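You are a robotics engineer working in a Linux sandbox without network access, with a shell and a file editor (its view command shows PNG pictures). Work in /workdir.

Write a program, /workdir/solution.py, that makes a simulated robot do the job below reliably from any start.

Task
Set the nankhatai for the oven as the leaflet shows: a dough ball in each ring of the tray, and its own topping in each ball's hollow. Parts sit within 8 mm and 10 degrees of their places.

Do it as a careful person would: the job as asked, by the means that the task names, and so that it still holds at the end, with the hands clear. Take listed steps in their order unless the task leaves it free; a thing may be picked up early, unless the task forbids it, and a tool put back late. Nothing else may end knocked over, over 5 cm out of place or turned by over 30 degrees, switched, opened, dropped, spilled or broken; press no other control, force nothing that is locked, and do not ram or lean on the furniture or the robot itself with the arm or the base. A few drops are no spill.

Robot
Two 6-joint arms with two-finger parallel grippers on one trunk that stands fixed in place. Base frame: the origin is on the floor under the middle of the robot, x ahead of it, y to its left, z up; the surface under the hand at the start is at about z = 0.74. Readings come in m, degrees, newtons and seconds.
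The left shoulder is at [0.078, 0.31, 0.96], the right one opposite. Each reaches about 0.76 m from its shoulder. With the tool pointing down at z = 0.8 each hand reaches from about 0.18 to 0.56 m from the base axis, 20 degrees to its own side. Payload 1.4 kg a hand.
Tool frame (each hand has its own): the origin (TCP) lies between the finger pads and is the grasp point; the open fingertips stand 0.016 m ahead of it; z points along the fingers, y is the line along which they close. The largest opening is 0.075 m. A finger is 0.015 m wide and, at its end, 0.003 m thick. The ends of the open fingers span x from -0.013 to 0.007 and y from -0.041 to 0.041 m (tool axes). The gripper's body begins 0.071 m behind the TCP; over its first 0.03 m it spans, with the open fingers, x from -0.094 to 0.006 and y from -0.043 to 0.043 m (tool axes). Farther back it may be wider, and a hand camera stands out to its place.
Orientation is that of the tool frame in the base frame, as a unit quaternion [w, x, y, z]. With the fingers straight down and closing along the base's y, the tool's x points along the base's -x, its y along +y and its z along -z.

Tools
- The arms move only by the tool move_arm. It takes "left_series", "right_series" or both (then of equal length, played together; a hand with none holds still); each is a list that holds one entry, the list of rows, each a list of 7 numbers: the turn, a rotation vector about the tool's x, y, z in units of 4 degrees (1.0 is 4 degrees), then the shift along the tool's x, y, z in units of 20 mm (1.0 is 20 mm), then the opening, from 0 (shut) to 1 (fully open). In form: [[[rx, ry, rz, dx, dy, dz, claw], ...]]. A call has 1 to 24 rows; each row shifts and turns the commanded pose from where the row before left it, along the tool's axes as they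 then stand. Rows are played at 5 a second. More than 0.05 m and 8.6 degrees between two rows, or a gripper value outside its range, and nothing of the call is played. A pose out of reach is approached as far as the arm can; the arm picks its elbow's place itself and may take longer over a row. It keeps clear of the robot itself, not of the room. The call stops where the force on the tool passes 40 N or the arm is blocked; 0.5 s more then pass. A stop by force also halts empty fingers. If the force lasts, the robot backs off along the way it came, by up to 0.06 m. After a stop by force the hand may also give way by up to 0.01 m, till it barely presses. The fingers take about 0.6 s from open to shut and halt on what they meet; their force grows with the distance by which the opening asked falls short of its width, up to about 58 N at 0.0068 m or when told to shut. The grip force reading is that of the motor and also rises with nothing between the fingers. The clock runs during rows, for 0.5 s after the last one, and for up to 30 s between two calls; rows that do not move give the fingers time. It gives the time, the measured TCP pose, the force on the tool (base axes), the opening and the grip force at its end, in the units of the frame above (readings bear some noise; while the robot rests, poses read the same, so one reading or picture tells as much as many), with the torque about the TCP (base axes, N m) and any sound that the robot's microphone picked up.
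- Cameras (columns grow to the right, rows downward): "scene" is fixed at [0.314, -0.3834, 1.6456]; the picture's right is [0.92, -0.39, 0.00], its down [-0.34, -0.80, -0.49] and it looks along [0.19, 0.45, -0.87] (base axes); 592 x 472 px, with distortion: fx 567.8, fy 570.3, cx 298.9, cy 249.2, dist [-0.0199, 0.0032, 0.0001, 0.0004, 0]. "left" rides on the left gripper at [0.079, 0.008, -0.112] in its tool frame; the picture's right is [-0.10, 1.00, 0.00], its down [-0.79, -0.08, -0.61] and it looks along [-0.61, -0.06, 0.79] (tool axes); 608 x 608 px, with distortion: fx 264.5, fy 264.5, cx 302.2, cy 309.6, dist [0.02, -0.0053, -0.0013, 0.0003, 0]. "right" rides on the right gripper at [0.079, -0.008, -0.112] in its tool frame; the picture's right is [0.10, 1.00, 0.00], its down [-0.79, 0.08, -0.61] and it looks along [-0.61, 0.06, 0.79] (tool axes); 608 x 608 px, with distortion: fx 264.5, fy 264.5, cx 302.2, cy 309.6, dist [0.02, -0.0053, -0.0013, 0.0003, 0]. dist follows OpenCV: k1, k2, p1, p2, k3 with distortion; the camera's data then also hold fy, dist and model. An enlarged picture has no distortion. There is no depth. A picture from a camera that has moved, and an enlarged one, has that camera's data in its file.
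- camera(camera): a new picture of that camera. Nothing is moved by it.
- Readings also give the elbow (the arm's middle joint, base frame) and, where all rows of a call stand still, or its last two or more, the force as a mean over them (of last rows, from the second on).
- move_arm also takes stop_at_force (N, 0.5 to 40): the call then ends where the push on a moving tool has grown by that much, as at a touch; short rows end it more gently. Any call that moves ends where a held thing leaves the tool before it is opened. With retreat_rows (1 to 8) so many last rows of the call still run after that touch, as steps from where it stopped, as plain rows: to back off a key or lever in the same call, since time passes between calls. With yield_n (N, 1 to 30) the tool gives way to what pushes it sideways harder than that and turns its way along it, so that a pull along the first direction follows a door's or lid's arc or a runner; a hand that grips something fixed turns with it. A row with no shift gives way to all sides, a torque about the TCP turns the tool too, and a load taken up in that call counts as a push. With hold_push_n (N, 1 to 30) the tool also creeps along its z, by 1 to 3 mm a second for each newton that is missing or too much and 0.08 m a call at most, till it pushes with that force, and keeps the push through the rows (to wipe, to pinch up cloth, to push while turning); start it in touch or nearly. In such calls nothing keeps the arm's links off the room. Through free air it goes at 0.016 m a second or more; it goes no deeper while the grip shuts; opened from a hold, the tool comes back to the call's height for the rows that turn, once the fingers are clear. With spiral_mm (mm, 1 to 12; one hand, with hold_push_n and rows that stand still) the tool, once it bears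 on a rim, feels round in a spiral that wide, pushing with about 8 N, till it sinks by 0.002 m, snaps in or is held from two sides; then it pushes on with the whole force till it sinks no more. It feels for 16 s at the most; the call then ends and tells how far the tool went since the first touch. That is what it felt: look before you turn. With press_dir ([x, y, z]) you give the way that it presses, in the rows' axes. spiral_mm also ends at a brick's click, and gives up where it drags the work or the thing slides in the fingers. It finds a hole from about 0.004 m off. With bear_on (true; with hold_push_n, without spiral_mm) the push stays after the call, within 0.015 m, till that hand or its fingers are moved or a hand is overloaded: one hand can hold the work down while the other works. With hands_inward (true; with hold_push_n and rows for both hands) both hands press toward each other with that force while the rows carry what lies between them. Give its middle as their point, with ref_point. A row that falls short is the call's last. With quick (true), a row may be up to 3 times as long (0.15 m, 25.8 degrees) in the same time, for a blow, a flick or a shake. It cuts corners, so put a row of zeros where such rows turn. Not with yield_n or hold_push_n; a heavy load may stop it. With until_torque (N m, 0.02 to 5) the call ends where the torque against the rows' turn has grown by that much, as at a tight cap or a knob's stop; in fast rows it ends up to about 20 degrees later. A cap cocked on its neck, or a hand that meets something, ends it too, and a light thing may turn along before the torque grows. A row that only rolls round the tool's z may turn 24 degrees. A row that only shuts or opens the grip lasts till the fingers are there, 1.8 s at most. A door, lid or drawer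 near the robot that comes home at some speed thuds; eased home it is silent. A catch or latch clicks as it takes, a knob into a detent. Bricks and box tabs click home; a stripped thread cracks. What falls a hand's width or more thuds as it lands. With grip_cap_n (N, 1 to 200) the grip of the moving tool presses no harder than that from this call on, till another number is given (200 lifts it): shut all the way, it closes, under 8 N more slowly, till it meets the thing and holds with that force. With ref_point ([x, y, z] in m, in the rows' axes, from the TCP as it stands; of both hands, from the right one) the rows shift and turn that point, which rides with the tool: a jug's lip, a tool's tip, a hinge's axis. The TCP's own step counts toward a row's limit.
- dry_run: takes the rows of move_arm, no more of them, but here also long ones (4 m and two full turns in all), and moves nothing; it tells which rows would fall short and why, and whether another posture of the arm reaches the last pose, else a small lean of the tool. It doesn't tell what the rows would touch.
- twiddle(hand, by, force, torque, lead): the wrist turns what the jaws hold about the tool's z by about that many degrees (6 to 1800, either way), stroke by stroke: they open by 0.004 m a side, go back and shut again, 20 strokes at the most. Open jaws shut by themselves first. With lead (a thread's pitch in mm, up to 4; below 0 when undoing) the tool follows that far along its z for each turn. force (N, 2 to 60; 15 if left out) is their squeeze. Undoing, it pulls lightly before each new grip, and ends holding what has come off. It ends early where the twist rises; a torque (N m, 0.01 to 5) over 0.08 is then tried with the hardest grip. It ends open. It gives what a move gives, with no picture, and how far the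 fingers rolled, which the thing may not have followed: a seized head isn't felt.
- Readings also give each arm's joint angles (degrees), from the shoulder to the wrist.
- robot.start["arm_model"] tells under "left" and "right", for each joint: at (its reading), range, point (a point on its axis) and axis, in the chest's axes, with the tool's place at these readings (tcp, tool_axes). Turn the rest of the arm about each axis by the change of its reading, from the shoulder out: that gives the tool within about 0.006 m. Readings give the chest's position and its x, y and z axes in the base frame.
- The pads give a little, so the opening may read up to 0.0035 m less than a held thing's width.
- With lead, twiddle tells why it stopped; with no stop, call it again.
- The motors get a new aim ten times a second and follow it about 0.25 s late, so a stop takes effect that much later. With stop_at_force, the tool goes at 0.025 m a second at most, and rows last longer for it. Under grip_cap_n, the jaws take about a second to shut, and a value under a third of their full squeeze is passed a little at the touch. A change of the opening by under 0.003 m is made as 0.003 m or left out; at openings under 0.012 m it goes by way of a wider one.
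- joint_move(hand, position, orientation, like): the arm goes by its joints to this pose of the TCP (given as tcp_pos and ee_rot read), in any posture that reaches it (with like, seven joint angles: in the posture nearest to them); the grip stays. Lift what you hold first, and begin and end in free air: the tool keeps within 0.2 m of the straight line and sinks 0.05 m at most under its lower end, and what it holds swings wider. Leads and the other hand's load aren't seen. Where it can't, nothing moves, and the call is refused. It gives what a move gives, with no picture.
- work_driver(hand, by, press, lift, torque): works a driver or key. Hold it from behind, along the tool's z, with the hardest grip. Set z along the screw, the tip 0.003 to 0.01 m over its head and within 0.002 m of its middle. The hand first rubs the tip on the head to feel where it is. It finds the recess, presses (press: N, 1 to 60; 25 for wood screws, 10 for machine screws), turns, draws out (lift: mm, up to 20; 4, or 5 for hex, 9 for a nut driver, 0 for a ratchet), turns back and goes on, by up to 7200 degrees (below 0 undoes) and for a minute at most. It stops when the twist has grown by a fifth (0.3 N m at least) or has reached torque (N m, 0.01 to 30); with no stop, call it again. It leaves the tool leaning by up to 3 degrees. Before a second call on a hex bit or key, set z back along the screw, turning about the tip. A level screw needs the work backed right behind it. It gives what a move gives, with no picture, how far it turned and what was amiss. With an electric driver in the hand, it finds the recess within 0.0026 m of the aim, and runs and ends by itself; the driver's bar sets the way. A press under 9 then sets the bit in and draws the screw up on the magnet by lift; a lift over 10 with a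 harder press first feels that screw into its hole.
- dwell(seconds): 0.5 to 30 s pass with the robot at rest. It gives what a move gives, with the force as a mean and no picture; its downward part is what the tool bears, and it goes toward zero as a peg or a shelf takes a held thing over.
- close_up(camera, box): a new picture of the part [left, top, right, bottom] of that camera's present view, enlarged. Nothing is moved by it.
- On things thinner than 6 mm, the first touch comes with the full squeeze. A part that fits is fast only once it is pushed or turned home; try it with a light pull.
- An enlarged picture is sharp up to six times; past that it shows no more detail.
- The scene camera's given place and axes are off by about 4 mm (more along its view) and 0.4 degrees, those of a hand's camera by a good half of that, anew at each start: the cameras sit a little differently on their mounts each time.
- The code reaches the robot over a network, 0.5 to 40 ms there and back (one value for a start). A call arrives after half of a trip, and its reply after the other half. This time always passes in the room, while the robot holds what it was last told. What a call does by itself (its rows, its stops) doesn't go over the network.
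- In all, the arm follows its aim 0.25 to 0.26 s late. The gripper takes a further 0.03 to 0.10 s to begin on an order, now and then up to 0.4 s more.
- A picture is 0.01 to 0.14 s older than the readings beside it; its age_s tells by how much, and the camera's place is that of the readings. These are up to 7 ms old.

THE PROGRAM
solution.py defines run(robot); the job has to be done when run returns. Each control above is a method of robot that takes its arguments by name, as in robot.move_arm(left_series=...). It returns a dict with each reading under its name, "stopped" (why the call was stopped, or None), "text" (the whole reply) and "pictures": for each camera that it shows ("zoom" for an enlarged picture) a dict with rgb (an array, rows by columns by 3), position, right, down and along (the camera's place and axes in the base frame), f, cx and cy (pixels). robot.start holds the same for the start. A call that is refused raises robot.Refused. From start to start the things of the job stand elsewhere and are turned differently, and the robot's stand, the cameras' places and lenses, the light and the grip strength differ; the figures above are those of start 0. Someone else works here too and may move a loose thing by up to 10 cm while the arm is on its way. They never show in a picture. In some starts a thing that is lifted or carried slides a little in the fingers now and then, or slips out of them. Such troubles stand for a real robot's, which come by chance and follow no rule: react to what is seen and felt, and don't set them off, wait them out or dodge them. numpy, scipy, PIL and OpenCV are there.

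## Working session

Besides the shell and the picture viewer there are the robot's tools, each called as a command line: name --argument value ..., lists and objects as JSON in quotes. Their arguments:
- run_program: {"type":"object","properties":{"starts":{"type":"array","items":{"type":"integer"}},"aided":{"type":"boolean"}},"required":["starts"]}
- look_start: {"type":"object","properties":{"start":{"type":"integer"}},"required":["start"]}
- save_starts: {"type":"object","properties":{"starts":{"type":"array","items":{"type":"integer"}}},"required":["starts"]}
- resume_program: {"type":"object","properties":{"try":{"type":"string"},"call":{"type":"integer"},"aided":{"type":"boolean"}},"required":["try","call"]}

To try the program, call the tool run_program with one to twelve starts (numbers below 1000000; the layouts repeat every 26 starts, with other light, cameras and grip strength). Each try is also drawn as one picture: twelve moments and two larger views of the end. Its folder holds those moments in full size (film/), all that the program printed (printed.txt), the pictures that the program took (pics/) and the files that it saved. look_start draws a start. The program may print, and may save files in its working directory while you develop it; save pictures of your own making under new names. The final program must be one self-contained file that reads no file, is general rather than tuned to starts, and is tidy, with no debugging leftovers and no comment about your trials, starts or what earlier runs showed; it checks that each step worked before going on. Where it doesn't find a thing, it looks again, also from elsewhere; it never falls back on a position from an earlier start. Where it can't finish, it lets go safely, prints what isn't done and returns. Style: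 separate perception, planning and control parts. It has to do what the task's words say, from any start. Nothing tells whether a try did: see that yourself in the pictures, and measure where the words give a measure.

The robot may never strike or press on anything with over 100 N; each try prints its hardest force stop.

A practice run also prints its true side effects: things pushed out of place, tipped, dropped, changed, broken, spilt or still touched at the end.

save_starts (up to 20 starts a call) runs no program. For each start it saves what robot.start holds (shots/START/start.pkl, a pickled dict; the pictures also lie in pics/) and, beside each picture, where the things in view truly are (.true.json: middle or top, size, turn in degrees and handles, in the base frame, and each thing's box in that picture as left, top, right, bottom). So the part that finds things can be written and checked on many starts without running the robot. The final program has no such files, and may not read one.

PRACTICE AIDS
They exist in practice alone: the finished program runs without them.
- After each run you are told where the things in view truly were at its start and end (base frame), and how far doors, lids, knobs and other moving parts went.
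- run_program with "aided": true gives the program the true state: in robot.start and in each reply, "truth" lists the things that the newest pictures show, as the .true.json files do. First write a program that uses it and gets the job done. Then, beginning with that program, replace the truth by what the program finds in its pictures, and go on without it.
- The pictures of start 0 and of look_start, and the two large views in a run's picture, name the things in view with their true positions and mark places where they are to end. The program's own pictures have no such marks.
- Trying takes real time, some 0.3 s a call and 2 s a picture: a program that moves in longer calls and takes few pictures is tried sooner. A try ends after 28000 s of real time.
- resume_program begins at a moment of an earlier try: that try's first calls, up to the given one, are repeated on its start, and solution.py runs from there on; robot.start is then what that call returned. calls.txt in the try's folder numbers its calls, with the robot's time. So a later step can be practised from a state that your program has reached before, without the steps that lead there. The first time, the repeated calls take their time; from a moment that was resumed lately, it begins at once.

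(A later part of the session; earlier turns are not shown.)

```bash
cd /workdir && cat src/d_percept3.py src/e_world.py
```

```text
# ---- What lies where on the table ---------------------------------------------------

TABLE = Grid((0.1, -0.55), (0.8, 0.85))
MATERIALS = list(TINTS)


def in_sight(mount, points, opening=OPEN, load=NO_LOAD):
    """Whether the hand's camera sees these points of the tool's frame, past the gripper and its load."""
    local = apply(inverse(mount), points)
    inside = (abs(local[..., :2]) < 1.08 * local[..., 2:]).all(-1)
    way = points - mount[:3, 3]
    for x, end in ((0.009, 0.02), (-0.005, 0.02), (-0.02, 0.008), (-0.038, -0.02), (-0.055, -0.05)):
        share = (x - mount[0, 3]) / np.minimum(way[..., 0], -1e-6)
        y, z = abs(mount[1, 3] + share * way[..., 1]), mount[2, 3] + share * way[..., 2]
        finger = (z < end) & (y > opening / 2 - 3 * MM) & (y < opening / 2 + 14 * MM)
        inside &= ~((share < 1) & (finger | ((z < -0.062) & (y < 0.065))))
    if len(load):
        middle = load.mean(0)
        inside &= length(np.cross(unit(way), middle - mount[:3, 3])) > length(load - middle).max() + 6 * MM
    return inside


class TableView:
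    """What material a hand's camera sees at the places of the table that it sees well."""

    def __init__(self, picture, mount, opening, load=NO_LOAD):
        self.picture, self.eye = picture, picture.eye
        colours = cv2.GaussianBlur(picture.rgb, (0, 0), 0.7)
        self.labels = np.argmin(list(tint_distances(colours, picture.cast).values()), 0).astype(np.uint8)
        self.light = colours.sum(-1)
        self._tool, self._hand = picture.pose @ inverse(mount), (mount, opening, load)
        reach = min(1.45 * (self.eye[2] - TABLE_Z), 0.36)
        (top, bottom), (left, right) = TABLE.cells(self.eye + reach * np.array([[-1], [1]]))
        self.window = np.s_[top:bottom, left:right]
        self.grid = Grid(TABLE.place((top, left)), TABLE.place((bottom - 0.5, right - 0.5)))

    def shows(self, points):
        way, (mount, opening, load) = self.eye - points, self._hand
        return (in_sight(mount, apply(inverse(self._tool), points), opening, load)
                & (unit(way)[..., 2] > 0.57) & (length(way) < 0.45))

    def level(self, z):
        """The materials (-1 where none is seen) and the brightness of the window's cells at one height."""
        points = self.grid.points(z)
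        pixels = self.picture.project(points).astype(np.float32)
        labels, light = (cv2.remap(image, pixels, None, cv2.INTER_NEAREST) for image in (self.labels, self.light))
        return np.where(self.shows(points) & (light > 0), labels.astype(int), -1), light

    def lacks(self, kind, pose):
        """Whether the place of a part is in plain view and does not have its colour."""
        points = apply(pose, SHAPES[kind].dots * 0.8)
        pixels = self.picture.project(points)[None].astype(np.float32)
        labels = cv2.remap(self.labels, pixels, None, cv2.INTER_NEAREST)
        return self.shows(points).all() and is_material(labels, kind).mean() < 0.15


def is_material(labels, *names):
    names = set(names) | (BROWNS if BROWNS & set(names) else set())
    return np.isin(labels, [MATERIALS.index(name) for name in names])


def morph(mask, operation, radius):
    """Opens, closes, widens or narrows a mask of the table's cells by a radius."""
    def widen(cells):
        return cv2.distanceTransform((~cells).astype(np.uint8), cv2.DIST_L2, 5) <= radius / TABLE.cell

    def narrow(cells):
        return ~widen(~cells)

    for step in {"widen": [widen], "narrow": [narrow], "open": [narrow, widen], "close": [widen, narrow]}[operation]:
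        mask = step(mask)
    return mask


def inside_plate(pose, size, points):
    """How far points lie inside the outline of a level plate with rounded corners."""
    local = abs(apply(inverse(pose), points)[..., :2]) - np.asarray(size) / 2 + 10 * MM
    return 10 * MM - length(np.maximum(local, 0)) - np.minimum(local.max(-1), 0)


def spot_parts(view, tray):
    """Candidates for parts in one view, as (score, kind, a point on the ray to it)."""
    labels, _ = view.level(RIM_Z)
    points, seen = view.grid.points(RIM_Z), labels >= 0
    on_liner = view.eye + (points - view.eye) * (LINER_Z - view.eye[2]) / (RIM_Z - view.eye[2])
    border = abs(inside_plate(tray, LINER_SIZE, on_liner) - 3 * MM) < 7 * MM
    found = []
    for kind, shape in SHAPES.items():
        alike = is_material(labels, kind)
        if kind == "cherry":    # glare on its flat side looks pink
            alike |= is_material(labels, "rose") & morph(morph(alike, "open", MM), "close", 8 * MM)
        if kind == "almond":    # the liner's border has its colour
            alike &= ~border | morph(alike, "open", 5 * MM)
        hole, inner, outer = (10, 17, 28) if shape is BALL else (0, 6.5, 15) if shape is CHERRY else (0, 4.5, 17)
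        score = band_mean(alike, hole, inner) - 1.5 * band_mean(alike, outer, outer + 5)
        score = cv2.GaussianBlur(score, (0, 0), min(inner / 2, 4))
        peaks = (score > 0.5) & (score == cv2.dilate(score, np.ones(2 * [int(2 * inner) + 9], np.uint8)))
        for cell in np.argwhere(peaks & morph(seen, "narrow", shape.radius)):
            near = alike & (length(points - points[tuple(cell)]) < shape.radius + 3 * MM)
            if near.any():
                found.append((float(score[tuple(cell)]), kind, points[near].mean(0)))
    return found


def map_table(views, tray):
    """The boards, as (pose, size), and a mask of the cells that something else stands on."""
    votes = {name: np.zeros(TABLE.shape, np.float32) for name in ("seen", "white", "blue", "pale", "red")}
    for view in views:
        (low, low_light), (high, high_light) = view.level(TABLE_Z), view.level(BOARD_Z)
        bright = np.minimum(2 * low_light, high_light) > 0.75 * np.median(low_light[is_material(low, "wood", "liner")])
        weight = ((low >= 0) & (high >= 0)) / length(view.grid.points(TABLE_Z) - view.eye) ** 4
        for name, mask in (("seen", True), ("white", is_material(low, "grey") & is_material(high, "grey") & bright),
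                           ("blue", is_material(low, "blue") & is_material(high, "blue")),
                           ("pale", is_material(low, "grey")), ("red", is_material(low, "rose", "cherry", "cocoa"))):
            votes[name][view.window] += weight * mask
    points = TABLE.points(TABLE_Z)
    free = inside_plate(tray, TRAY_SIZE, points) < -2 * MM
    boards = []
    for colour in ("white", "blue"):
        mask = morph((votes[colour] > 0.5 * votes["seen"]) & free, "open", 2 * MM)
        solid = np.zeros(TABLE.shape, np.uint8)
        cv2.drawContours(solid, cv2.findContours(mask.astype(np.uint8), cv2.RETR_EXTERNAL, cv2.CHAIN_APPROX_NONE)[0], -1, 1, -1)
        count, labels, stats, _ = cv2.connectedComponentsWithStats(morph(solid > 0, "open", 25 * MM).astype(np.uint8))
        near = [n for n in range(1, count) if points[labels == n][:, 0].mean() < tray[0, 3] + 0.1]
        if near:
            cells = np.argwhere(labels == max(near, key=lambda n: stats[n, cv2.CC_STAT_AREA]))
            centre, size, angle = cv2.minAreaRect(cells.astype(np.float32))
            boards.append((frame(turn(2, angle * DEG), [*TABLE.place(centre), BOARD_Z]), TABLE.cell * np.array(size) + MM))
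            free &= inside_plate(*boards[-1], points) < -3 * MM
    other = morph((votes["pale"] + votes["red"] > 0.6 * votes["seen"]) & free, "close", 2 * MM)
    heaps, clutter = morph(other, "open", 8 * MM), morph(other, "open", 26 * MM)
    for _ in range(6):
        clutter = morph(clutter, "widen", 5 * MM) & heaps
    return boards, morph(clutter, "widen", 4 * MM) & free


# ---- What is known of the table -----------------------------------------------------

class Terrain:
    """How high things stand over each place of the table."""

    def __init__(self, heights):
        self.heights = np.full(TABLE.shape, heights, np.float32)
        self._widened = {}

    def add(self, points):
        """Raises the terrain to a dense cloud of points."""
        np.maximum.at(self.heights, TABLE.cells(points), points[..., 2].astype(np.float32))
        self._widened = {}

    def height(self, points, margin=0.0):
        """The greatest height within `margin` of each point."""
        if margin not in self._widened:
            self._widened[margin] = cv2.dilate(self.heights, disc(margin / TABLE.cell))
        return self._widened[margin][TABLE.cells(points)]

    def clearance(self, poses, points, margin=0.0):
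        """How far each pose may sink before one of its points comes within `margin` of something."""
        placed = apply(poses, points)
        return (placed[..., 2] - self.height(placed, margin)).min(-1)

    def is_visible(self, part, eyes):
        """Whether nothing stands between a part and each of the eyes."""
        rays = part.centre + unit(eyes - part.centre)[..., None, :] * (part.shape.radius + MM * np.arange(5, 80, 3))[:, None]
        return (rays[..., 2] - self.height(rays, 6 * MM) > 3 * MM).all(-1)

    def meet(self, eye, point, above):
        """Where the ray from an eye through a point comes down to this height over the terrain."""
        ray = at_height(eye, point, np.arange(CLUTTER_Z, TABLE_Z, -0.5 * MM)[:, None])
        return ray[np.argmax(ray[:, 2] - self.height(ray) <= above)]


@dataclass(eq=False)
class Part:
    kind: str
    pose: np.ndarray
    score: float = 1.0      # how clearly it showed
    exact: bool = False     # measured from close by; else only its place is known, to some millimetres
    placings: int = 0       # how often it has been set in a final place
    failures: int = 0
    slips: int = 0          # how often the fingers have not held it

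    @property
    def shape(self):
        return SHAPES[self.kind]

    @property
    def centre(self):
        return self.pose[:3, 3]

    def surface(self):
        if self.exact:
            return apply(self.pose, self.shape.skin)
        return self.centre + BALL.skin * (np.array([self.shape.radius] * 2 + [0.6 * self.shape.height]) + 2 * MM) / BALL.skin.max(0)


class World:
    """The tray, the boards and the parts, as last seen."""

    def __init__(self):
        self.tray = self.boards = self.clutter = self.ground = None
        self.parts = []
        self.mirages = []       # what looked like a part from afar, but not from close by

    def arrange(self, tray, boards, clutter):
        self.tray, self.boards, self.clutter = tray, boards, clutter
        points, heights = TABLE.points(TABLE_Z), np.where(clutter, CLUTTER_Z, TABLE_Z)
        for pose, size, z in [(*board, BOARD_Z) for board in boards] + [(tray, TRAY_SIZE, RIM_Z), (tray, LINER_SIZE, LINER_Z)]:
            heights[inside_plate(pose, size, points) > 0] = z
        self.ground = Terrain(heights)

    def terrain(self, without=None):
        return self._terrain(part for part in self.parts if part is not without)

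    def support(self, shape):
        """What a part of this shape may rest on."""
        return self.ground if shape is BALL else self._terrain(part for part in self.parts if part.shape is BALL)

    def _terrain(self, parts):
        terrain = Terrain(self.ground.heights)
        for part in parts:
            terrain.add(part.surface())
        return terrain

    def observe(self, *views):
        """Forgets the parts that are gone from their places and takes in those that are new."""
        for view in views:
            self.parts = [part for part in self.parts if not (
                view.lacks(part.kind, part.pose) and self.terrain(part).is_visible(part, view.eye))]
        seen = [(*candidate, view.eye) for view in views for candidate in spot_parts(view, self.tray)]
        for score, kind, point, eye in sorted(seen, key=lambda each: (SHAPES[each[1]] is not BALL, -each[0])):
            known = self.parts + [mirage for mirage in self.mirages if mirage.kind == kind]
            if not self.clutter[TABLE.cells(point)] and not any(self._explains(part, kind, eye, point) for part in known):
                centre = self.support(SHAPES[kind]).meet(eye, point, SHAPES[kind].height / 2)
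                self.parts.append(Part(kind, frame(position=centre), score))

    @staticmethod
    def _explains(part, kind, eye, point):
        """Whether what looked like a part of this kind along a ray is only this part, or its edge."""
        off = length(np.cross(part.centre - eye, unit(point - eye)))
        if part.shape is BALL and SHAPES[kind] is not BALL:
            alike = {part.kind, kind} == BROWNS
            return off < BALL.radius + 2 * MM and (alike or off > 11 * MM)
        return off < part.shape.radius + 2 * MM and (part.shape is BALL or SHAPES[kind] is not BALL)

    def record(self, part, pose, eye):
        """Takes in a part's measured pose, moved along the ray from an eye until it rests; level if it lies flat."""
        support, ray = self.support(part.shape), unit(pose[:3, 3] - eye)
        level = frame(turn(2, bearing(pose[:3, 0])), pose[:3, 3])
        for choice in [level, pose] if tilt(pose) < 12 * DEG else [pose]:
            gap = support.clearance(choice, part.shape.dots)
            if abs(gap) < (1.5 if choice is level else 2.5) * MM:
                pose = shifted(choice, gap * ray / max(-ray[2], 0.5) * [1, 1, 0] - gap * UP)
                break
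        part.pose, part.exact = pose, True
        self.parts = [other for other in self.parts
                      if other is not part and length(other.centre - part.centre) > 7 * MM] + [part]

    def ball_in(self, ring):
        """The measured ball that lies in a ring of the tray, or None."""
        centre = apply(self.tray, RINGS[ring])
        return next((part for part in self.parts
                     if part.shape is BALL and part.exact and length((part.centre - centre)[:2]) < 12 * MM), None)

    def places(self, kind):
        """The poses in which the parts of a kind are to end, by ring; toppings have none until their balls are there."""
        shape, places = SHAPES[kind], {}
        for ring in 3 * ROWS[kind] + np.arange(3):
            ball = self.ball_in(ring)
            if shape is BALL or (ball and ROWS[ball.kind] == ROWS[kind]):
                floor = apply(self.tray, RINGS[ring]) if shape is BALL else apply(ball.pose, HOLLOW_FLOOR)
                places[ring] = frame(self.tray[:3, :3], floor + shape.height / 2 * UP)
        return places

    def ring_of(self, part):
        """The ring in which a part sits as it should, or None. One that was set again may be nearer to the limits."""
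        slack = min(0.5 + 0.2 * max(part.placings - 1, 0), 0.9)
        for ring, place in self.places(part.kind).items():
            if (part.exact and length(part.centre - place[:3, 3]) < slack * MOST_SHIFT
                    and lies_differently(part.shape, part.pose, place) < slack * MOST_TURN):
                return ring
        return None

    def open_places(self, kind):
        taken = {self.ring_of(part) for part in self.parts if part.kind == kind}
        return {ring: place for ring, place in self.places(kind).items() if ring not in taken}

    def free_spots(self, without):
        """Points on the table or a board, in easy reach, round which there is room to set a part down."""
        spots = np.column_stack(combinations(np.arange(0.28, 0.53, 0.03), np.arange(-0.33, 0.55, 0.03), [0.0]))
        spots[:, 2] = self.ground.height(spots)
        around = spots[:, None] + np.vstack([radius * heading(np.arange(20) * np.pi / 10) for radius in (0, 0.018, 0.034)])
        return spots[(self.terrain(without).height(around, 12 * MM).max(1) < spots[:, 2] + MM)
                     & (self.ground.height(around).min(1) > spots[:, 2] - MM)
                     & (inside_plate(self.tray, TRAY_SIZE, spots) < 0) & (spots[:, 2] < RIM_Z)]
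```

```bash
cd /workdir && cat src/f_plan.py src/f_plan2.py
```

```text
# ======================================================================================
# Planning
# ======================================================================================

# A finger's outline in the tool's x and z, from the camera side round its end to the far side.
FINGER_OUTLINE = MM * np.array([
    [7, -60], [7, -40], [7, -25], [7, -12], [7, -4], [7, 2], [7, 6], [7, 10], [6.5, 13], [5.5, 16], [2.7, 16],
    [0, 16], [-2.7, 16], [-5.5, 16], [-8, 13.7], [-10.5, 11.3], [-13, 9], [-15.5, 5.5], [-18, 2], [-22, -5],
    [-24.5, -9.5], [-27, -14], [-30.5, -20], [-34, -26], [-38.5, -34], [-43, -42], [-54, -60]])
HAND_BODY = np.vstack([
    np.column_stack(combinations(np.linspace(-0.094, 0.006, 6), np.linspace(-0.045, 0.045, 5), [-0.071])),
    np.column_stack(combinations([-0.1, 0.012], [-0.05, 0.0, 0.05], [-0.105])),
    np.column_stack(combinations([0.03, 0.06, 0.08, 0.1], [-0.024, 0.0, 0.024], [-0.1])),
    np.column_stack(combinations([0.1], [-0.024, 0.0, 0.024], [-0.125])),
    np.column_stack(combinations([-0.11, 0.02], [-0.065, 0.065], [-0.19]))])
GLIMPSE_CLEARANCE, TRAVEL_CLEARANCE = 16 * MM, 12 * MM


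def finger_points(*openings):
    """Points on both faces of both fingers at these openings (numbers or arrays), in the tool's frame."""
    x, z = FINGER_OUTLINE.T
    thickness = np.interp(z, MM * np.array([-70, 0, 16]), MM * np.array([8, 5.5, 3]))
    faces = [side * (np.asarray(opening)[..., None] / 2 + face * thickness)
             for opening in openings for side in (-1, 1) for face in (0, 1)]
    return np.concatenate([np.stack(np.broadcast_arrays(x, y, z), -1) for y in faces], -2)


def hand_points(opening, load=NO_LOAD):
    return np.vstack([finger_points(opening), HAND_BODY, load])


def in_workspace(poses):
    """Whether the hand stays clear of the leaflet behind the tray and of what lies beside the table."""
    x, y, z = np.moveaxis(apply(poses, HAND_BODY), -1, 0)
    return ((x < 0.685 + 0.25 * (z - TABLE_Z)) & (x > 0.14) & (y > -0.46)).all(-1)


def travel_effort(model, joints, poses):
    return abs(model.joints_for(poses) - joints).max(-1)


def viewpoints(model, target, distances, terrain, rng, load=NO_LOAD, count=5000):
    """Poses that the arm can safely take with a target in plain view of its camera."""
    azimuth = bearing(target - model.foot)
    rotations = hand_rotation(azimuth + DEG * np.clip(rng.normal(0, 50, count), -105, 105),
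                              DEG * rng.uniform(-28, 44, count), DEG * rng.uniform(-15, 15, count))
    rays = turn(1, -DEG * rng.uniform(2, 36, count)) @ turn(0, DEG * rng.normal(0, 15, count)) @ UP
    seen = model.mount[:3, 3] + rays * rng.uniform(*distances, (count, 1))
    poses = frame(rotations, target - (rotations @ seen[..., None])[..., 0])
    poses = poses[(model.reach_margin(poses) > 4 * DEG) & in_workspace(poses)]
    return poses[terrain.clearance(poses, hand_points(OPEN, load), 15 * MM) > GLIMPSE_CLEARANCE]


def share_in_sight(model, poses, centre, radius, opening=OPEN, load=NO_LOAD):
    """The share of a level circle that the camera sees from each pose."""
    spokes = heading(np.linspace(0, 2 * np.pi, 16, endpoint=False))
    circle = centre + radius * np.vstack([spokes, spokes[::2] / 2])
    return in_sight(model.mount, apply(inverse(poses), circle), opening, load).mean(-1)


def plan_overview(model, joints, centre, radius, terrain, rng, opening=OPEN, load=NO_LOAD):
    """A pose from which the camera looks down on a patch of the table, or None."""
    poses = viewpoints(model, centre, (max(0.15, 1.4 * radius), 0.45), terrain, rng, load)
    if not len(poses):
        return None
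    way = apply(poses, model.mount[:3, 3]) - centre
    merit = (6 * share_in_sight(model, poses, centre, radius, opening, load) + 2 * unit(way)[:, 2] - 2 * length(way)
             - 0.15 * travel_effort(model, joints, poses))
    return poses[merit.argmax()]


def plan_close_look(model, joints, part, earlier, world, rng):
    """A pose for a close look at a part, from another side than the earlier directions, or None."""
    target = part.centre
    poses = viewpoints(model, target, (0.12, 0.27), world.terrain(), rng)
    eyes = apply(poses, model.mount[:3, 3])
    good = (share_in_sight(model, poses, target, 0.028) == 1) & world.terrain(part).is_visible(part, eyes)
    if not good.any():
        return None
    poses, way = poses[good], eyes[good] - target
    if earlier:
        novelty = np.minimum(np.arccos(np.clip(unit(way) @ np.array(earlier).T, -1, 1)).min(1), 60 * DEG)
    else:
        novelty = np.minimum(np.arcsin(unit(way)[:, 2]), 70 * DEG)
    return poses[(novelty - 2.5 * length(way) - 0.2 * travel_effort(model, joints, poses)).argmax()]


def plan_calibration_view(model, joints, tray, terrain, rng, count=6000):
    """A working posture unlike those sighted so far from which the camera sees most of the rings, or None."""
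    tips = np.column_stack([rng.uniform(0.27, 0.64, count), -model.sign * rng.uniform(-0.15, 0.55, count),
                            rng.uniform(0.81, 0.88, count) + (0.04 if len(model.sightings) < 2 else 0)])
    rotations = hand_rotation(bearing(tips - model.foot) + DEG * np.clip(rng.normal(0, 50, count), -100, 100),
                              DEG * rng.uniform(-25, 42, count), DEG * rng.uniform(-12, 12, count))
    poses = frame(rotations, tips - rotations @ FINGERTIP)
    poses = poses[(model.reach_margin(poses) > DEG * (20 if len(model.sightings) < 3 else 6)) & in_workspace(poses)]
    poses = poses[terrain.clearance(poses, hand_points(OPEN), 15 * MM) > GLIMPSE_CLEARANCE]
    rings = apply(tray, RINGS)
    way = apply(poses, model.mount[:3, 3])[:, None] - rings
    sharp = way[..., 2] / length(way) ** 2 > 1.25
    seen = (in_sight(model.mount, apply(inverse(poses), rings)) & sharp).sum(1)
    poses = poses[seen >= min(seen.max(initial=0), 8 if len(model.sightings) < 2 else 5)]
    if not len(poses):
        return None
    done = np.array([sighting[0] for sighting in model.sightings] or [joints])
    novelty = length((model.joints_for(poses)[:, None] - done) * [2, 1, 1, 1, 1, 0.5]).min(1)
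    return poses[(np.minimum(novelty, 1.5) - 0.15 * travel_effort(model, joints, poses)).argmax()]


def eased(steps):
    """Shares of a way, from the first step to the last, that start and end gently."""
    share = np.arange(1, steps + 1) / steps
    return 0.3 * share + 0.7 * share * share * (3 - 2 * share)


def plan_travel(model, start, goal, terrain, points):
    """Joints along a way between two poses that keeps `points` of the tool's frame over the terrain."""
    first, last = model.joints_for(start), model.joints_for(goal)
    extent = difference(start, goal)
    steps = int(np.ceil(max(2, length(extent[:3]) / 0.026, length(extent[3:]) / (5 * DEG), abs(last - first).max() / (5.5 * DEG))))
    poses = model.tool_pose(first + (last - first) * eased(steps)[:, None], 0.0)
    lift = np.maximum(TRAVEL_CLEARANCE - terrain.clearance(poses, points, 15 * MM), 0)
    apart = abs(np.arange(steps)[:, None] - np.arange(steps))
    lift = np.maximum((lift - 5 * MM * np.maximum(apart - 1, 0)).max(1), 0)
    return model.joints_for(np.concatenate([shifted(poses, lift[:, None] * UP), goal[None]]))


def plan_glide(model, start, goal, play, stride=6 * MM):
    """Joints along the straight way between two poses."""
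    extent = difference(start, goal)
    steps = int(np.ceil(max(1, length(extent[:3]) / stride, length(extent[3:]) / (2 * DEG))))
    return model.joints_for(np.array([nudged(start, share * extent) for share in eased(steps)]), play)



# ---- Taking a part and setting it down ----------------------------------------------
# Choices are compared by their risk: a sum of penalties for everything that leaves little room for error.

TIP_CLEARANCE, DROP = 1.2 * MM, 0.8 * MM        # how far fingers and a part that is let go stay over what is below
RELEASE_GAP = 3.5 * MM      # by how much each finger opens to let go
PITCHES = (-46 * DEG, 51 * DEG)
STEP_RISK = 0.25            # of every further move


@dataclass
class Grasps:
    """Ways to pinch one part; indexing gives some of them, or one."""

    holds: np.ndarray       # the tool's pose in the part's frame
    widths: np.ndarray
    openings: np.ndarray    # with which the fingers come down
    risks: np.ndarray

    def __getitem__(self, index):
        return Grasps(self.holds[index], self.widths[index], self.openings[index], self.risks[index])

    def __len__(self):
        return len(self.risks)


@dataclass
class Move:
    """One arm takes a part with a grasp and lets it go over a setting, the pose in which it meets its support."""

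    side: str
    grasp: Grasps
    setting: np.ndarray
    release: np.ndarray     # the tool's pose
    risk: float
    ring: int = None        # if the setting is the part's final place


def pad_depth(points):
    """How far points of the tool's frame lie inside the outline of the fingers."""
    hull = cv2.convexHull((FINGER_OUTLINE / MM).astype(np.float32))[:, 0] * MM
    inward = unit(np.roll(hull, -1, 0) - hull)[:, ::-1] * [-1, 1]
    return (points[:, [0, 2]] @ inward.T - (hull * inward).sum(1)).min(1)


def reach_risk(model, poses):
    """Infinite out of reach; high where the stretched arm lands less surely, or the camera gets a flat view."""
    margin, elbow = model.reach_margin(poses), model.backward(poses)[..., 2]
    risk = (0.4 * np.exp((LEAST_ELBOW - elbow) / (12 * DEG)) + 0.1 * np.exp(-abs(margin) / (3 * DEG))
            + np.where(poses[..., 2, 0] < 0, 0.2, 0.1) * poses[..., 2, 0] ** 2)
    return np.where(margin > 0, risk, np.inf)


def room_risk(poses, fingers, terrain):
    """Infinite where the hand would touch something, and high where it comes close."""
    body, crowding = terrain.clearance(poses, HAND_BODY, 12 * MM), -terrain.clearance(poses, fingers, 4 * MM)
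    risk = 0.2 * np.exp(-np.maximum(body, 0) / (4 * MM)) + 0.15 * np.clip(crowding / (5 * MM), 0, 1)
    return np.where((body > 2 * MM) & in_workspace(poses), risk, np.inf)


def propose_grasps(shape, pose, others, rng, count=8000):
    """Ways to pinch a part that lies at a pose on the terrain `others`, whichever arm may reach them."""
    axes, slacks = map(np.array, zip(*shape.grip_axes))
    choice, off = rng.integers(len(axes), size=count), rng.normal(0, 0.5, (count, 3)) * rng.random((count, 1)) ** 2
    lines = (pose[:3, :3] @ spin(off * slacks[choice, None]) @ axes[choice, :, None])[..., 0] * rng.choice([-1, 1], (count, 1))
    choice, off, lines = (each[abs(lines[:, 2]) < 0.75] for each in (choice, off, lines))
    count = len(choice)
    rotations = hand_rotation(bearing(lines) - np.pi / 2, rng.uniform(*PITCHES, count), np.arcsin(lines[:, 2]))

    reach = axes @ shape.corners.T
    ends = [np.exp((side * reach - (side * reach).max(1, keepdims=True)) / (0.2 * MM)) for side in (-1, 1)]
    middles = apply(pose, sum(end @ shape.corners / end.sum(1, keepdims=True) for end in ends) / 2)[choice]
    pads = np.column_stack([rng.uniform(-4, 3, count), np.zeros(count), rng.uniform(9, 12, count)]) * MM
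    tools = frame(rotations, middles - (rotations @ pads[..., None])[..., 0])
    widths, gaps = np.ptp(reach, axis=1)[choice], rng.choice([3, 4.5, 6, 6, 9], count) * MM

    whole = Terrain(others.heights)
    whole.add(apply(pose, shape.skin))
    open_fingers, closing = finger_points(widths + 2 * gaps), finger_points(widths + gaps, widths)
    room = np.minimum(whole.clearance(tools, open_fingers, 1.5 * MM), others.clearance(tools, closing, MM))
    tools = shifted(tools, np.maximum(TIP_CLEARANCE - room, 0)[:, None] * UP)
    depth = pad_depth(apply(inverse(tools), middles[:, None])[:, 0])
    lengthwise = (axes[choice, 0] == 1) & (not shape.is_round)
    risks = (0.3 * length(off) ** 2 + 0.5 * lines[:, 2] ** 2 + 0.4 * np.exp(-gaps / (3 * MM)) + 0.15 * lengthwise
             + 0.5 * np.exp(-np.maximum(depth, -5 * MM) / (1.5 * MM)) + room_risk(tools, open_fingers, others))
    return Grasps(inverse(pose) @ tools, widths, widths + 2 * gaps, risks)[risks < 2]


def within_reach(model, grasps, pose, most=900):
    """Those grasps that an arm reaches when the part lies at this pose."""
    risks = grasps.risks + reach_risk(model, pose @ grasps.holds)
    return replace(grasps, risks=risks)[np.nonzero(risks < 2)[0][:most]]


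def rate_releases(model, shape, grasps, settings, terrain, extra=0.0, most=4000):
    """For pairs of grasp and setting: the tool's poses for letting go, and the risks of taking and letting go."""
    tools = settings @ grasps.holds
    risks = grasps.risks + extra + reach_risk(model, tools) + 0.3 * tools[:, 2, 1] ** 2
    risks[tools[:, 2, 2] > -np.cos(55 * DEG)] = np.inf
    order = np.argsort(risks)
    risks[order[most:]] = np.inf
    best = order[:most][np.isfinite(risks[order[:most]])]
    fingers = finger_points(grasps.widths[best], grasps.widths[best] + 2 * RELEASE_GAP)
    lift = np.maximum(TIP_CLEARANCE - terrain.clearance(tools[best], fingers, MM),
                      DROP - terrain.clearance(settings[best], shape.dots))
    tools[best] = shifted(tools[best], lift[:, None] * UP)
    risks[best] += np.where(lift < 7.5 * MM, 0.2 * (lift / (4 * MM)) ** 2, np.inf) + room_risk(tools[best], fingers, terrain)
    return tools, risks


def best_move(model, shape, grasps, settings, terrain, extra=0.0):
    """The least risky of some pairs of grasp and setting, or None."""
    tools, risks = rate_releases(model, shape, grasps, settings, terrain, extra)
    if not np.isfinite(risks).any():
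        return None
    best = risks.argmin()
    return Move(model.side, grasps[best], settings[best], tools[best], risks[best])


def least_risky(moves):
    return min((move for move in moves if move), key=lambda move: move.risk, default=None)


def variants(setting, spins, leans, rng):
    """A setting under several turns about the vertical and with slight leans, and what those leans add to the risk."""
    lean = rng.normal(0, 4 * DEG, (leans, len(spins), 3)) * [1, 1, 0] * (np.arange(leans) > 0)[:, None, None]
    rotations = (spin(lean) @ turn(2, spins) @ setting[:3, :3]).reshape(-1, 3, 3)
    return frame(rotations, setting[:3, 3]), 0.1 * (length(lean).ravel() / (5 * DEG)) ** 2


def place_variants(shape, place, rng):
    return variants(place, *((np.arange(24) * np.pi / 12, 2) if shape.is_round else (np.zeros(1), 12)), rng)


def pairs(grasps, settings, extra):
    """Every grasp with every setting."""
    first, second = combinations(np.arange(len(grasps)), np.arange(len(settings)))
    return grasps[first], settings[second], extra[second]


def plan_placing(model, shape, grasps, places, terrain, rng):
    """The best move straight to one of the final places, or None."""
    moves = []
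    for ring, place in places.items():
        held, settings, extra = pairs(grasps, *place_variants(shape, place, rng))
        move = best_move(model, shape, held, settings, terrain, extra)
        if move:
            move.ring = ring
            moves.append(move)
    return least_risky(moves)


def onward_risks(models, shape, settings, places, terrain, rng):
    """For upright settings on open ground: the least risk with which some arm takes the part on to a final place."""
    risks = np.full(len(settings), 3.0)
    flat = Terrain(TABLE_Z)
    upright = frame(position=[0.4, 0.0, TABLE_Z + shape.height / 2])
    grasps = propose_grasps(shape, upright, flat, rng, 2000)
    for model in models:
        best = np.full(len(grasps), np.inf)
        for place in places.values():
            held, finals, extra = pairs(grasps, *(place_variants(shape, place, rng) if not shape.is_round
                                                  else (place[None], np.zeros(1))))
            best = np.minimum(best, rate_releases(model, shape, held, finals, terrain, extra)[1].reshape(len(grasps), -1).min(1))
        chosen = np.argsort(best + 0.2 * rng.random(len(best)))[:120]
        risks = np.minimum(risks, (best[chosen] + reach_risk(model, settings[:, None] @ grasps.holds[chosen])).min(1))
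    return risks


def plan_relay(model, shape, grasps, settings, onward, terrain, rng):
    """The best move to one of some upright settings, each with the risk of going on from there; or None."""
    held, settings, extra = pairs(grasps[np.argsort(grasps.risks + 0.3 * rng.random(len(grasps)))[:250]], settings, onward)
    return best_move(model, shape, held, settings, terrain, extra + STEP_RISK)


@cache
def resting_tilts(shape):
    """Directions in a part's frame, and the tilt at which it is likely to rest when let go with each pointing up."""
    count = 2500
    ups = turn(2, 2.39996 * np.arange(count)) @ turn(1, np.arccos(np.linspace(1, -1, count))) @ UP
    nearest = cKDTree(ups).query(ups, 19)[1]
    heights = -(ups @ (shape.corners - shape.centre_of_mass).T).min(1)
    lower = nearest[np.arange(count), heights[nearest[:, :7]].argmin(1)]
    for _ in range(6):
        lower = lower[lower]
    return ups, np.arccos(ups[lower, 2])[nearest].mean(1)


def plan_righting(model, shape, grasps, spots, terrain, rng, count=30000):
    """The move to a free spot after which a part lies as nearly upright as one grasp allows, or None."""
    if not len(grasps) or not len(spots):
        return None
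    held, spots = grasps[rng.integers(len(grasps), size=count)], spots[rng.integers(len(spots), size=count)]
    yaws = rng.uniform(-np.pi, np.pi, count)
    rotations = hand_rotation(yaws, rng.uniform(*PITCHES, count), rng.normal(0, 10 * DEG, count)) @ inverse(held.holds)[:, :3, :3]
    settings = frame(rotations, spots - (rotations[:, 2] @ shape.corners.T).min(1)[:, None] * UP)
    ups, tilts = resting_tilts(shape)
    left = 0.8 * tilts[cKDTree(ups).query(rotations[:, 2])[1]] + 0.2 * tilt(settings)
    # A part that is not upright yet should lie where the hand can take it again at either end of its swing.
    swings = hand_rotation(yaws[:, None], np.array(PITCHES) * 0.9)
    stuck = (model.reach_margin(frame(swings, spots[:, None] - swings @ FINGERTIP)) < 0).any(1) & (left > 25 * DEG)
    return best_move(model, shape, held, settings, terrain, left / (30 * DEG) + 0.4 * stuck + 2 * STEP_RISK + 1)


def plan_move(models, world, part, places, rng):
    """The next move for a part: to one of its places, or else to a spot from which it gets there better. Or None."""
    shape, terrain, spots = part.shape, world.terrain(part), world.free_spots(part)
    proposed = propose_grasps(shape, part.pose, terrain, rng)
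    options = [(model, within_reach(model, proposed, part.pose)) for model in models]
    options = [(model, grasps) for model, grasps in options if len(grasps)]
    move = least_risky(plan_placing(model, shape, grasps, places, terrain, rng) for model, grasps in options)
    if not len(spots) or (move and move.risk < 2.5 * STEP_RISK):
        return move
    near = spots[np.argsort(length(spots - part.centre) + 0.3 * rng.random(len(spots)))[:14]]
    settings = frame(turn(2, np.arange(24)[:, None] * np.pi / 12), near + shape.height / 2 * UP).reshape(-1, 4, 4)
    onward = onward_risks(models, shape, settings, places, terrain, rng) if places else np.zeros(len(settings))
    move = least_risky([move] + [plan_relay(model, shape, grasps, settings, onward, terrain, rng) for model, grasps in options])
    if move and tilt(part.pose) < 15 * DEG:
        return move
    return least_risky([move] + [plan_righting(model, shape, grasps, spots, terrain, rng) for model, grasps in options])


def adapt_move(model, world, part, move, rng):
    """A move adapted to the latest grasp and table; to a free spot if its aim no longer works. Or None."""
    shape, terrain, held = part.shape, world.terrain(), move.grasp[None]
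    if move.ring is None:
        aim, spins = move.setting, DEG * np.arange(-6, 7, 3)
    else:
        aim, spins = world.open_places(part.kind).get(move.ring), np.zeros(1)
        if aim is not None and shape.is_round:
            aim, spins = frame(turn(2, bearing(move.setting[:3, 0])), aim[:3, 3]), DEG * np.arange(-180, 180, 5)
    if aim is not None:
        settings, extra = variants(aim, spins, 30, rng)
        held_so, settings, extra = pairs(held, settings, extra + 0.2 * np.tile(abs(spins), 30))
        adapted = best_move(model, shape, held_so, settings, terrain, extra)
        if adapted:
            return replace(adapted, ring=move.ring)
    return plan_righting(model, shape, held, world.free_spots(None), terrain, rng)


def hover_over(pose, terrain, points):
    """The pose raised so far that the hand can travel from or to it."""
    return shifted(pose, max(TRAVEL_CLEARANCE - terrain.clearance(pose, points, 15 * MM), 8 * MM) * UP)
```

```bash
cd /workdir && cat src/g_control.py
```

```text
# ======================================================================================
# Control
# ======================================================================================

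ROW_TURN, ROW_SHIFT, MOST_ROWS = 4 * DEG, 20 * MM, 24
JOINT_FRICTION = DEG * np.array([0.2, 0.7, 0.35, 0.25, 0.28, 0.22])     # by how much a sliding joint trails its aim
LAST_STRETCH = DEG * np.array([0, 1.5, -1.6, 0.95, 0, 0])       # a short way down on which no lifting joint sticks


class Blocked(Exception):
    """The robot stopped a move."""


class Slipped(Blocked):
    """The robot stopped a move because something seemed to leave the fingers. On soft things that may be untrue."""


class Arm:
    """Moves one arm so that its fingers really get where they are sent, and works its camera."""

    def __init__(self, robot, side):
        self.robot, self.side = robot, side
        self.model = ArmModel(side)
        self.play = np.zeros(6)             # which side of its gear play each joint lies on
        self.way = np.zeros(6)              # which way each joint was last driven
        self.droop = np.zeros(6)            # reading less aim, apart from friction
        self.claw = 1.0
        self.load = NO_LOAD
        self.cast = None
        self.joints = None
        self._lens = Picture(robot.start["pictures"][side])
        self._read(robot.start)
        self.aim = self.joints

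    @property
    def pose(self):
        return self.model.tool_pose(self.joints, self.play)

    @property
    def camera_pose(self):
        return self.model.camera_pose(self.joints, self.play)

    def picture(self):
        return Picture(self.robot.camera(camera=self.side)["pictures"][self.side], self.camera_pose, self.cast)

    def view(self):
        return TableView(self.picture(), self.model.mount, self.opening, self.load)

    def outline(self, kind, centre):
        """The outline of a part that shows near this place in an enlarged picture, or None."""
        self._lens.pose = self.camera_pose
        pixels = self._lens.project(centre + (SHAPES[kind].radius + 10 * MM) * np.vstack([np.eye(3), -np.eye(3)]))
        middle, size = self._lens.project(centre), self._lens.rgb.shape[0]
        half = np.clip(abs(pixels - middle).max(), size / 12, size / 2)
        middle = np.clip(middle, half, size - half)
        reply = self.robot.close_up(camera=self.side, box=[int(edge) for edge in np.r_[middle - half, middle + half]])
        return trace_outline(Picture(reply["pictures"]["zoom"], self.camera_pose, self.cast), kind, centre)

    def set_opening(self, opening):
        """Sets the fingers in one stroke, since small corrections come as a hard squeeze."""
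        self.claw = float(np.clip(opening / OPEN, 0, 1))
        for _ in range(3):
            with suppress(Slipped):
                self._send([self.aim])
            if abs(self.opening - opening) < 3 * MM:
                break

    def travel(self, goal, terrain, opening=None):
        """Goes to a pose over everything on the table, and changes the opening on the way."""
        points = hand_points(self.opening, self.load)
        if opening is not None:
            self.claw = float(min(opening / OPEN, 1))
            points = np.vstack([points, finger_points(opening)])
        self._follow(plan_travel(self.model, self.pose, goal, terrain, points))

    def rise(self, terrain):
        """Goes straight up until the hand is free to travel."""
        goal = hover_over(self.pose, terrain, hand_points(self.opening, self.load))
        self._follow(plan_glide(self.model, self.pose, goal, self.play), still=0)

    def settle(self, goal, sideways, above, below):
        """Brings the fingertips down to a pose, again and again until they are within slowly widening bounds."""
        target = apply(goal, FINGERTIP)
        for slack in np.linspace(1, 2, 8):
            joints = self.model.joints_for(goal, self.play)
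            if abs(joints[0] - self.joints[0]) < 0.3 * DEG:     # the wrist makes small steps sideways better
                joints[0] = self.joints[0]
            tips = apply(self.model.tool_pose(joints + 1e-4 * np.eye(6) * [0, 1, 1, 1, 1, 0], self.play), FINGERTIP)
            slopes = (tips - tips[0]).T / 1e-4
            steer = np.linalg.pinv(slopes, 0.01)
            joints = joints + steer @ (target - tips[0])
            stretch = LAST_STRETCH - steer @ (slopes @ LAST_STRETCH + 6 * MM * UP)
            path = plan_glide(self.model, self.pose, self.model.tool_pose(joints - stretch, self.play), self.play)
            try:
                self._drive([*path[:-1], joints - stretch, joints - stretch, joints - stretch / 2, joints])
            except Slipped:
                if len(self.load):
                    return False
            miss = (apply(self.pose, FINGERTIP) - target) / slack
            if length(miss[:2]) < sideways and -below < miss[2] < above:
                return True
        return False

    def _follow(self, path, still=2):
        """Drives along a path in free air, and takes it up again after a slip."""
        for _ in range(12):
            try:
                return self._drive(path, still)
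            except Slipped:
                path = path[length(path - self.joints).argmin():]
        raise Blocked("the move was stopped again and again")

    def _drive(self, path, still=2):
        """Drives the joint readings along a path, aiming ahead of each by its friction."""
        before, aim, aims = self.joints, self.aim, []
        driven = np.zeros(6, bool)
        for joints in path:
            moving = abs(joints - before) > 0.06 * DEG
            self.way = np.where(moving, np.sign(joints - before), self.way)
            aim = np.where(moving, joints - self.droop + JOINT_FRICTION * self.way, aim)
            before, driven = np.where(moving, joints, before), driven | moving
            aims.append(aim)
        self._send(aims + [aim] * still)
        self.droop = self.droop + (0.35 if still else 0) * driven * (self.joints - before)

    def _send(self, aims, **options):
        """Plays the rows that take the robot's commanded pose through the poses of these joint aims."""
        rows, pose = [], self.model.forward(self.aim)
        for goal in self.model.forward(np.array(aims)):
            extent = difference(pose, goal)
            parts = int(max(length(extent[:3]) / 0.045, length(extent[3:]) / (8 * DEG))) + 1
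            for _ in range(parts):
                shift, twist = (extent / parts).reshape(2, 3) @ pose[:3, :3]
                rows.append([*map(float, twist / ROW_TURN), *map(float, shift / ROW_SHIFT), self.claw])
                pose = nudged(pose, extent / parts)
        for first in range(0, len(rows), MOST_ROWS):
            reply = self.robot.move_arm(**{self.side + "_series": [rows[first:first + MOST_ROWS]]}, **options)
            self._read(reply)
            if reply["stopped"]:
                self.aim = self.joints
                raise (Slipped if "left the tool" in reply["stopped"] else Blocked)(reply["stopped"])
        self.aim = aims[-1]

    def _read(self, reply):
        """Takes in a reply; the tool's pose refines the coarsely rounded joint angles."""
        joints = DEG * np.array(reply[self.side + "_joint angles"], float)[[0, 1, 3, 4, 5, 6]]
        w, *xyz = reply[self.side + "_ee_rot"]
        read = frame(Rotation.from_quat([*xyz, w]).as_matrix(), reply[self.side + "_tcp_pos"])
        pose, weights = self.model.forward(joints), np.array([5, 5, 5, 0.8, 0.8, 0.8])
        slopes = (difference(pose, self.model.forward(joints + 1e-4 * np.eye(6))) * weights).T / 1e-4
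        joints = joints + np.linalg.solve(slopes.T @ slopes + np.eye(6), slopes.T @ (difference(pose, read) * weights))
        if self.joints is not None:
            self.play = np.clip(self.play + (joints - self.joints) / GEAR_PLAY, -1, 1)
        self.joints, self.opening = joints, reply[self.side + "_grip_width"]
```

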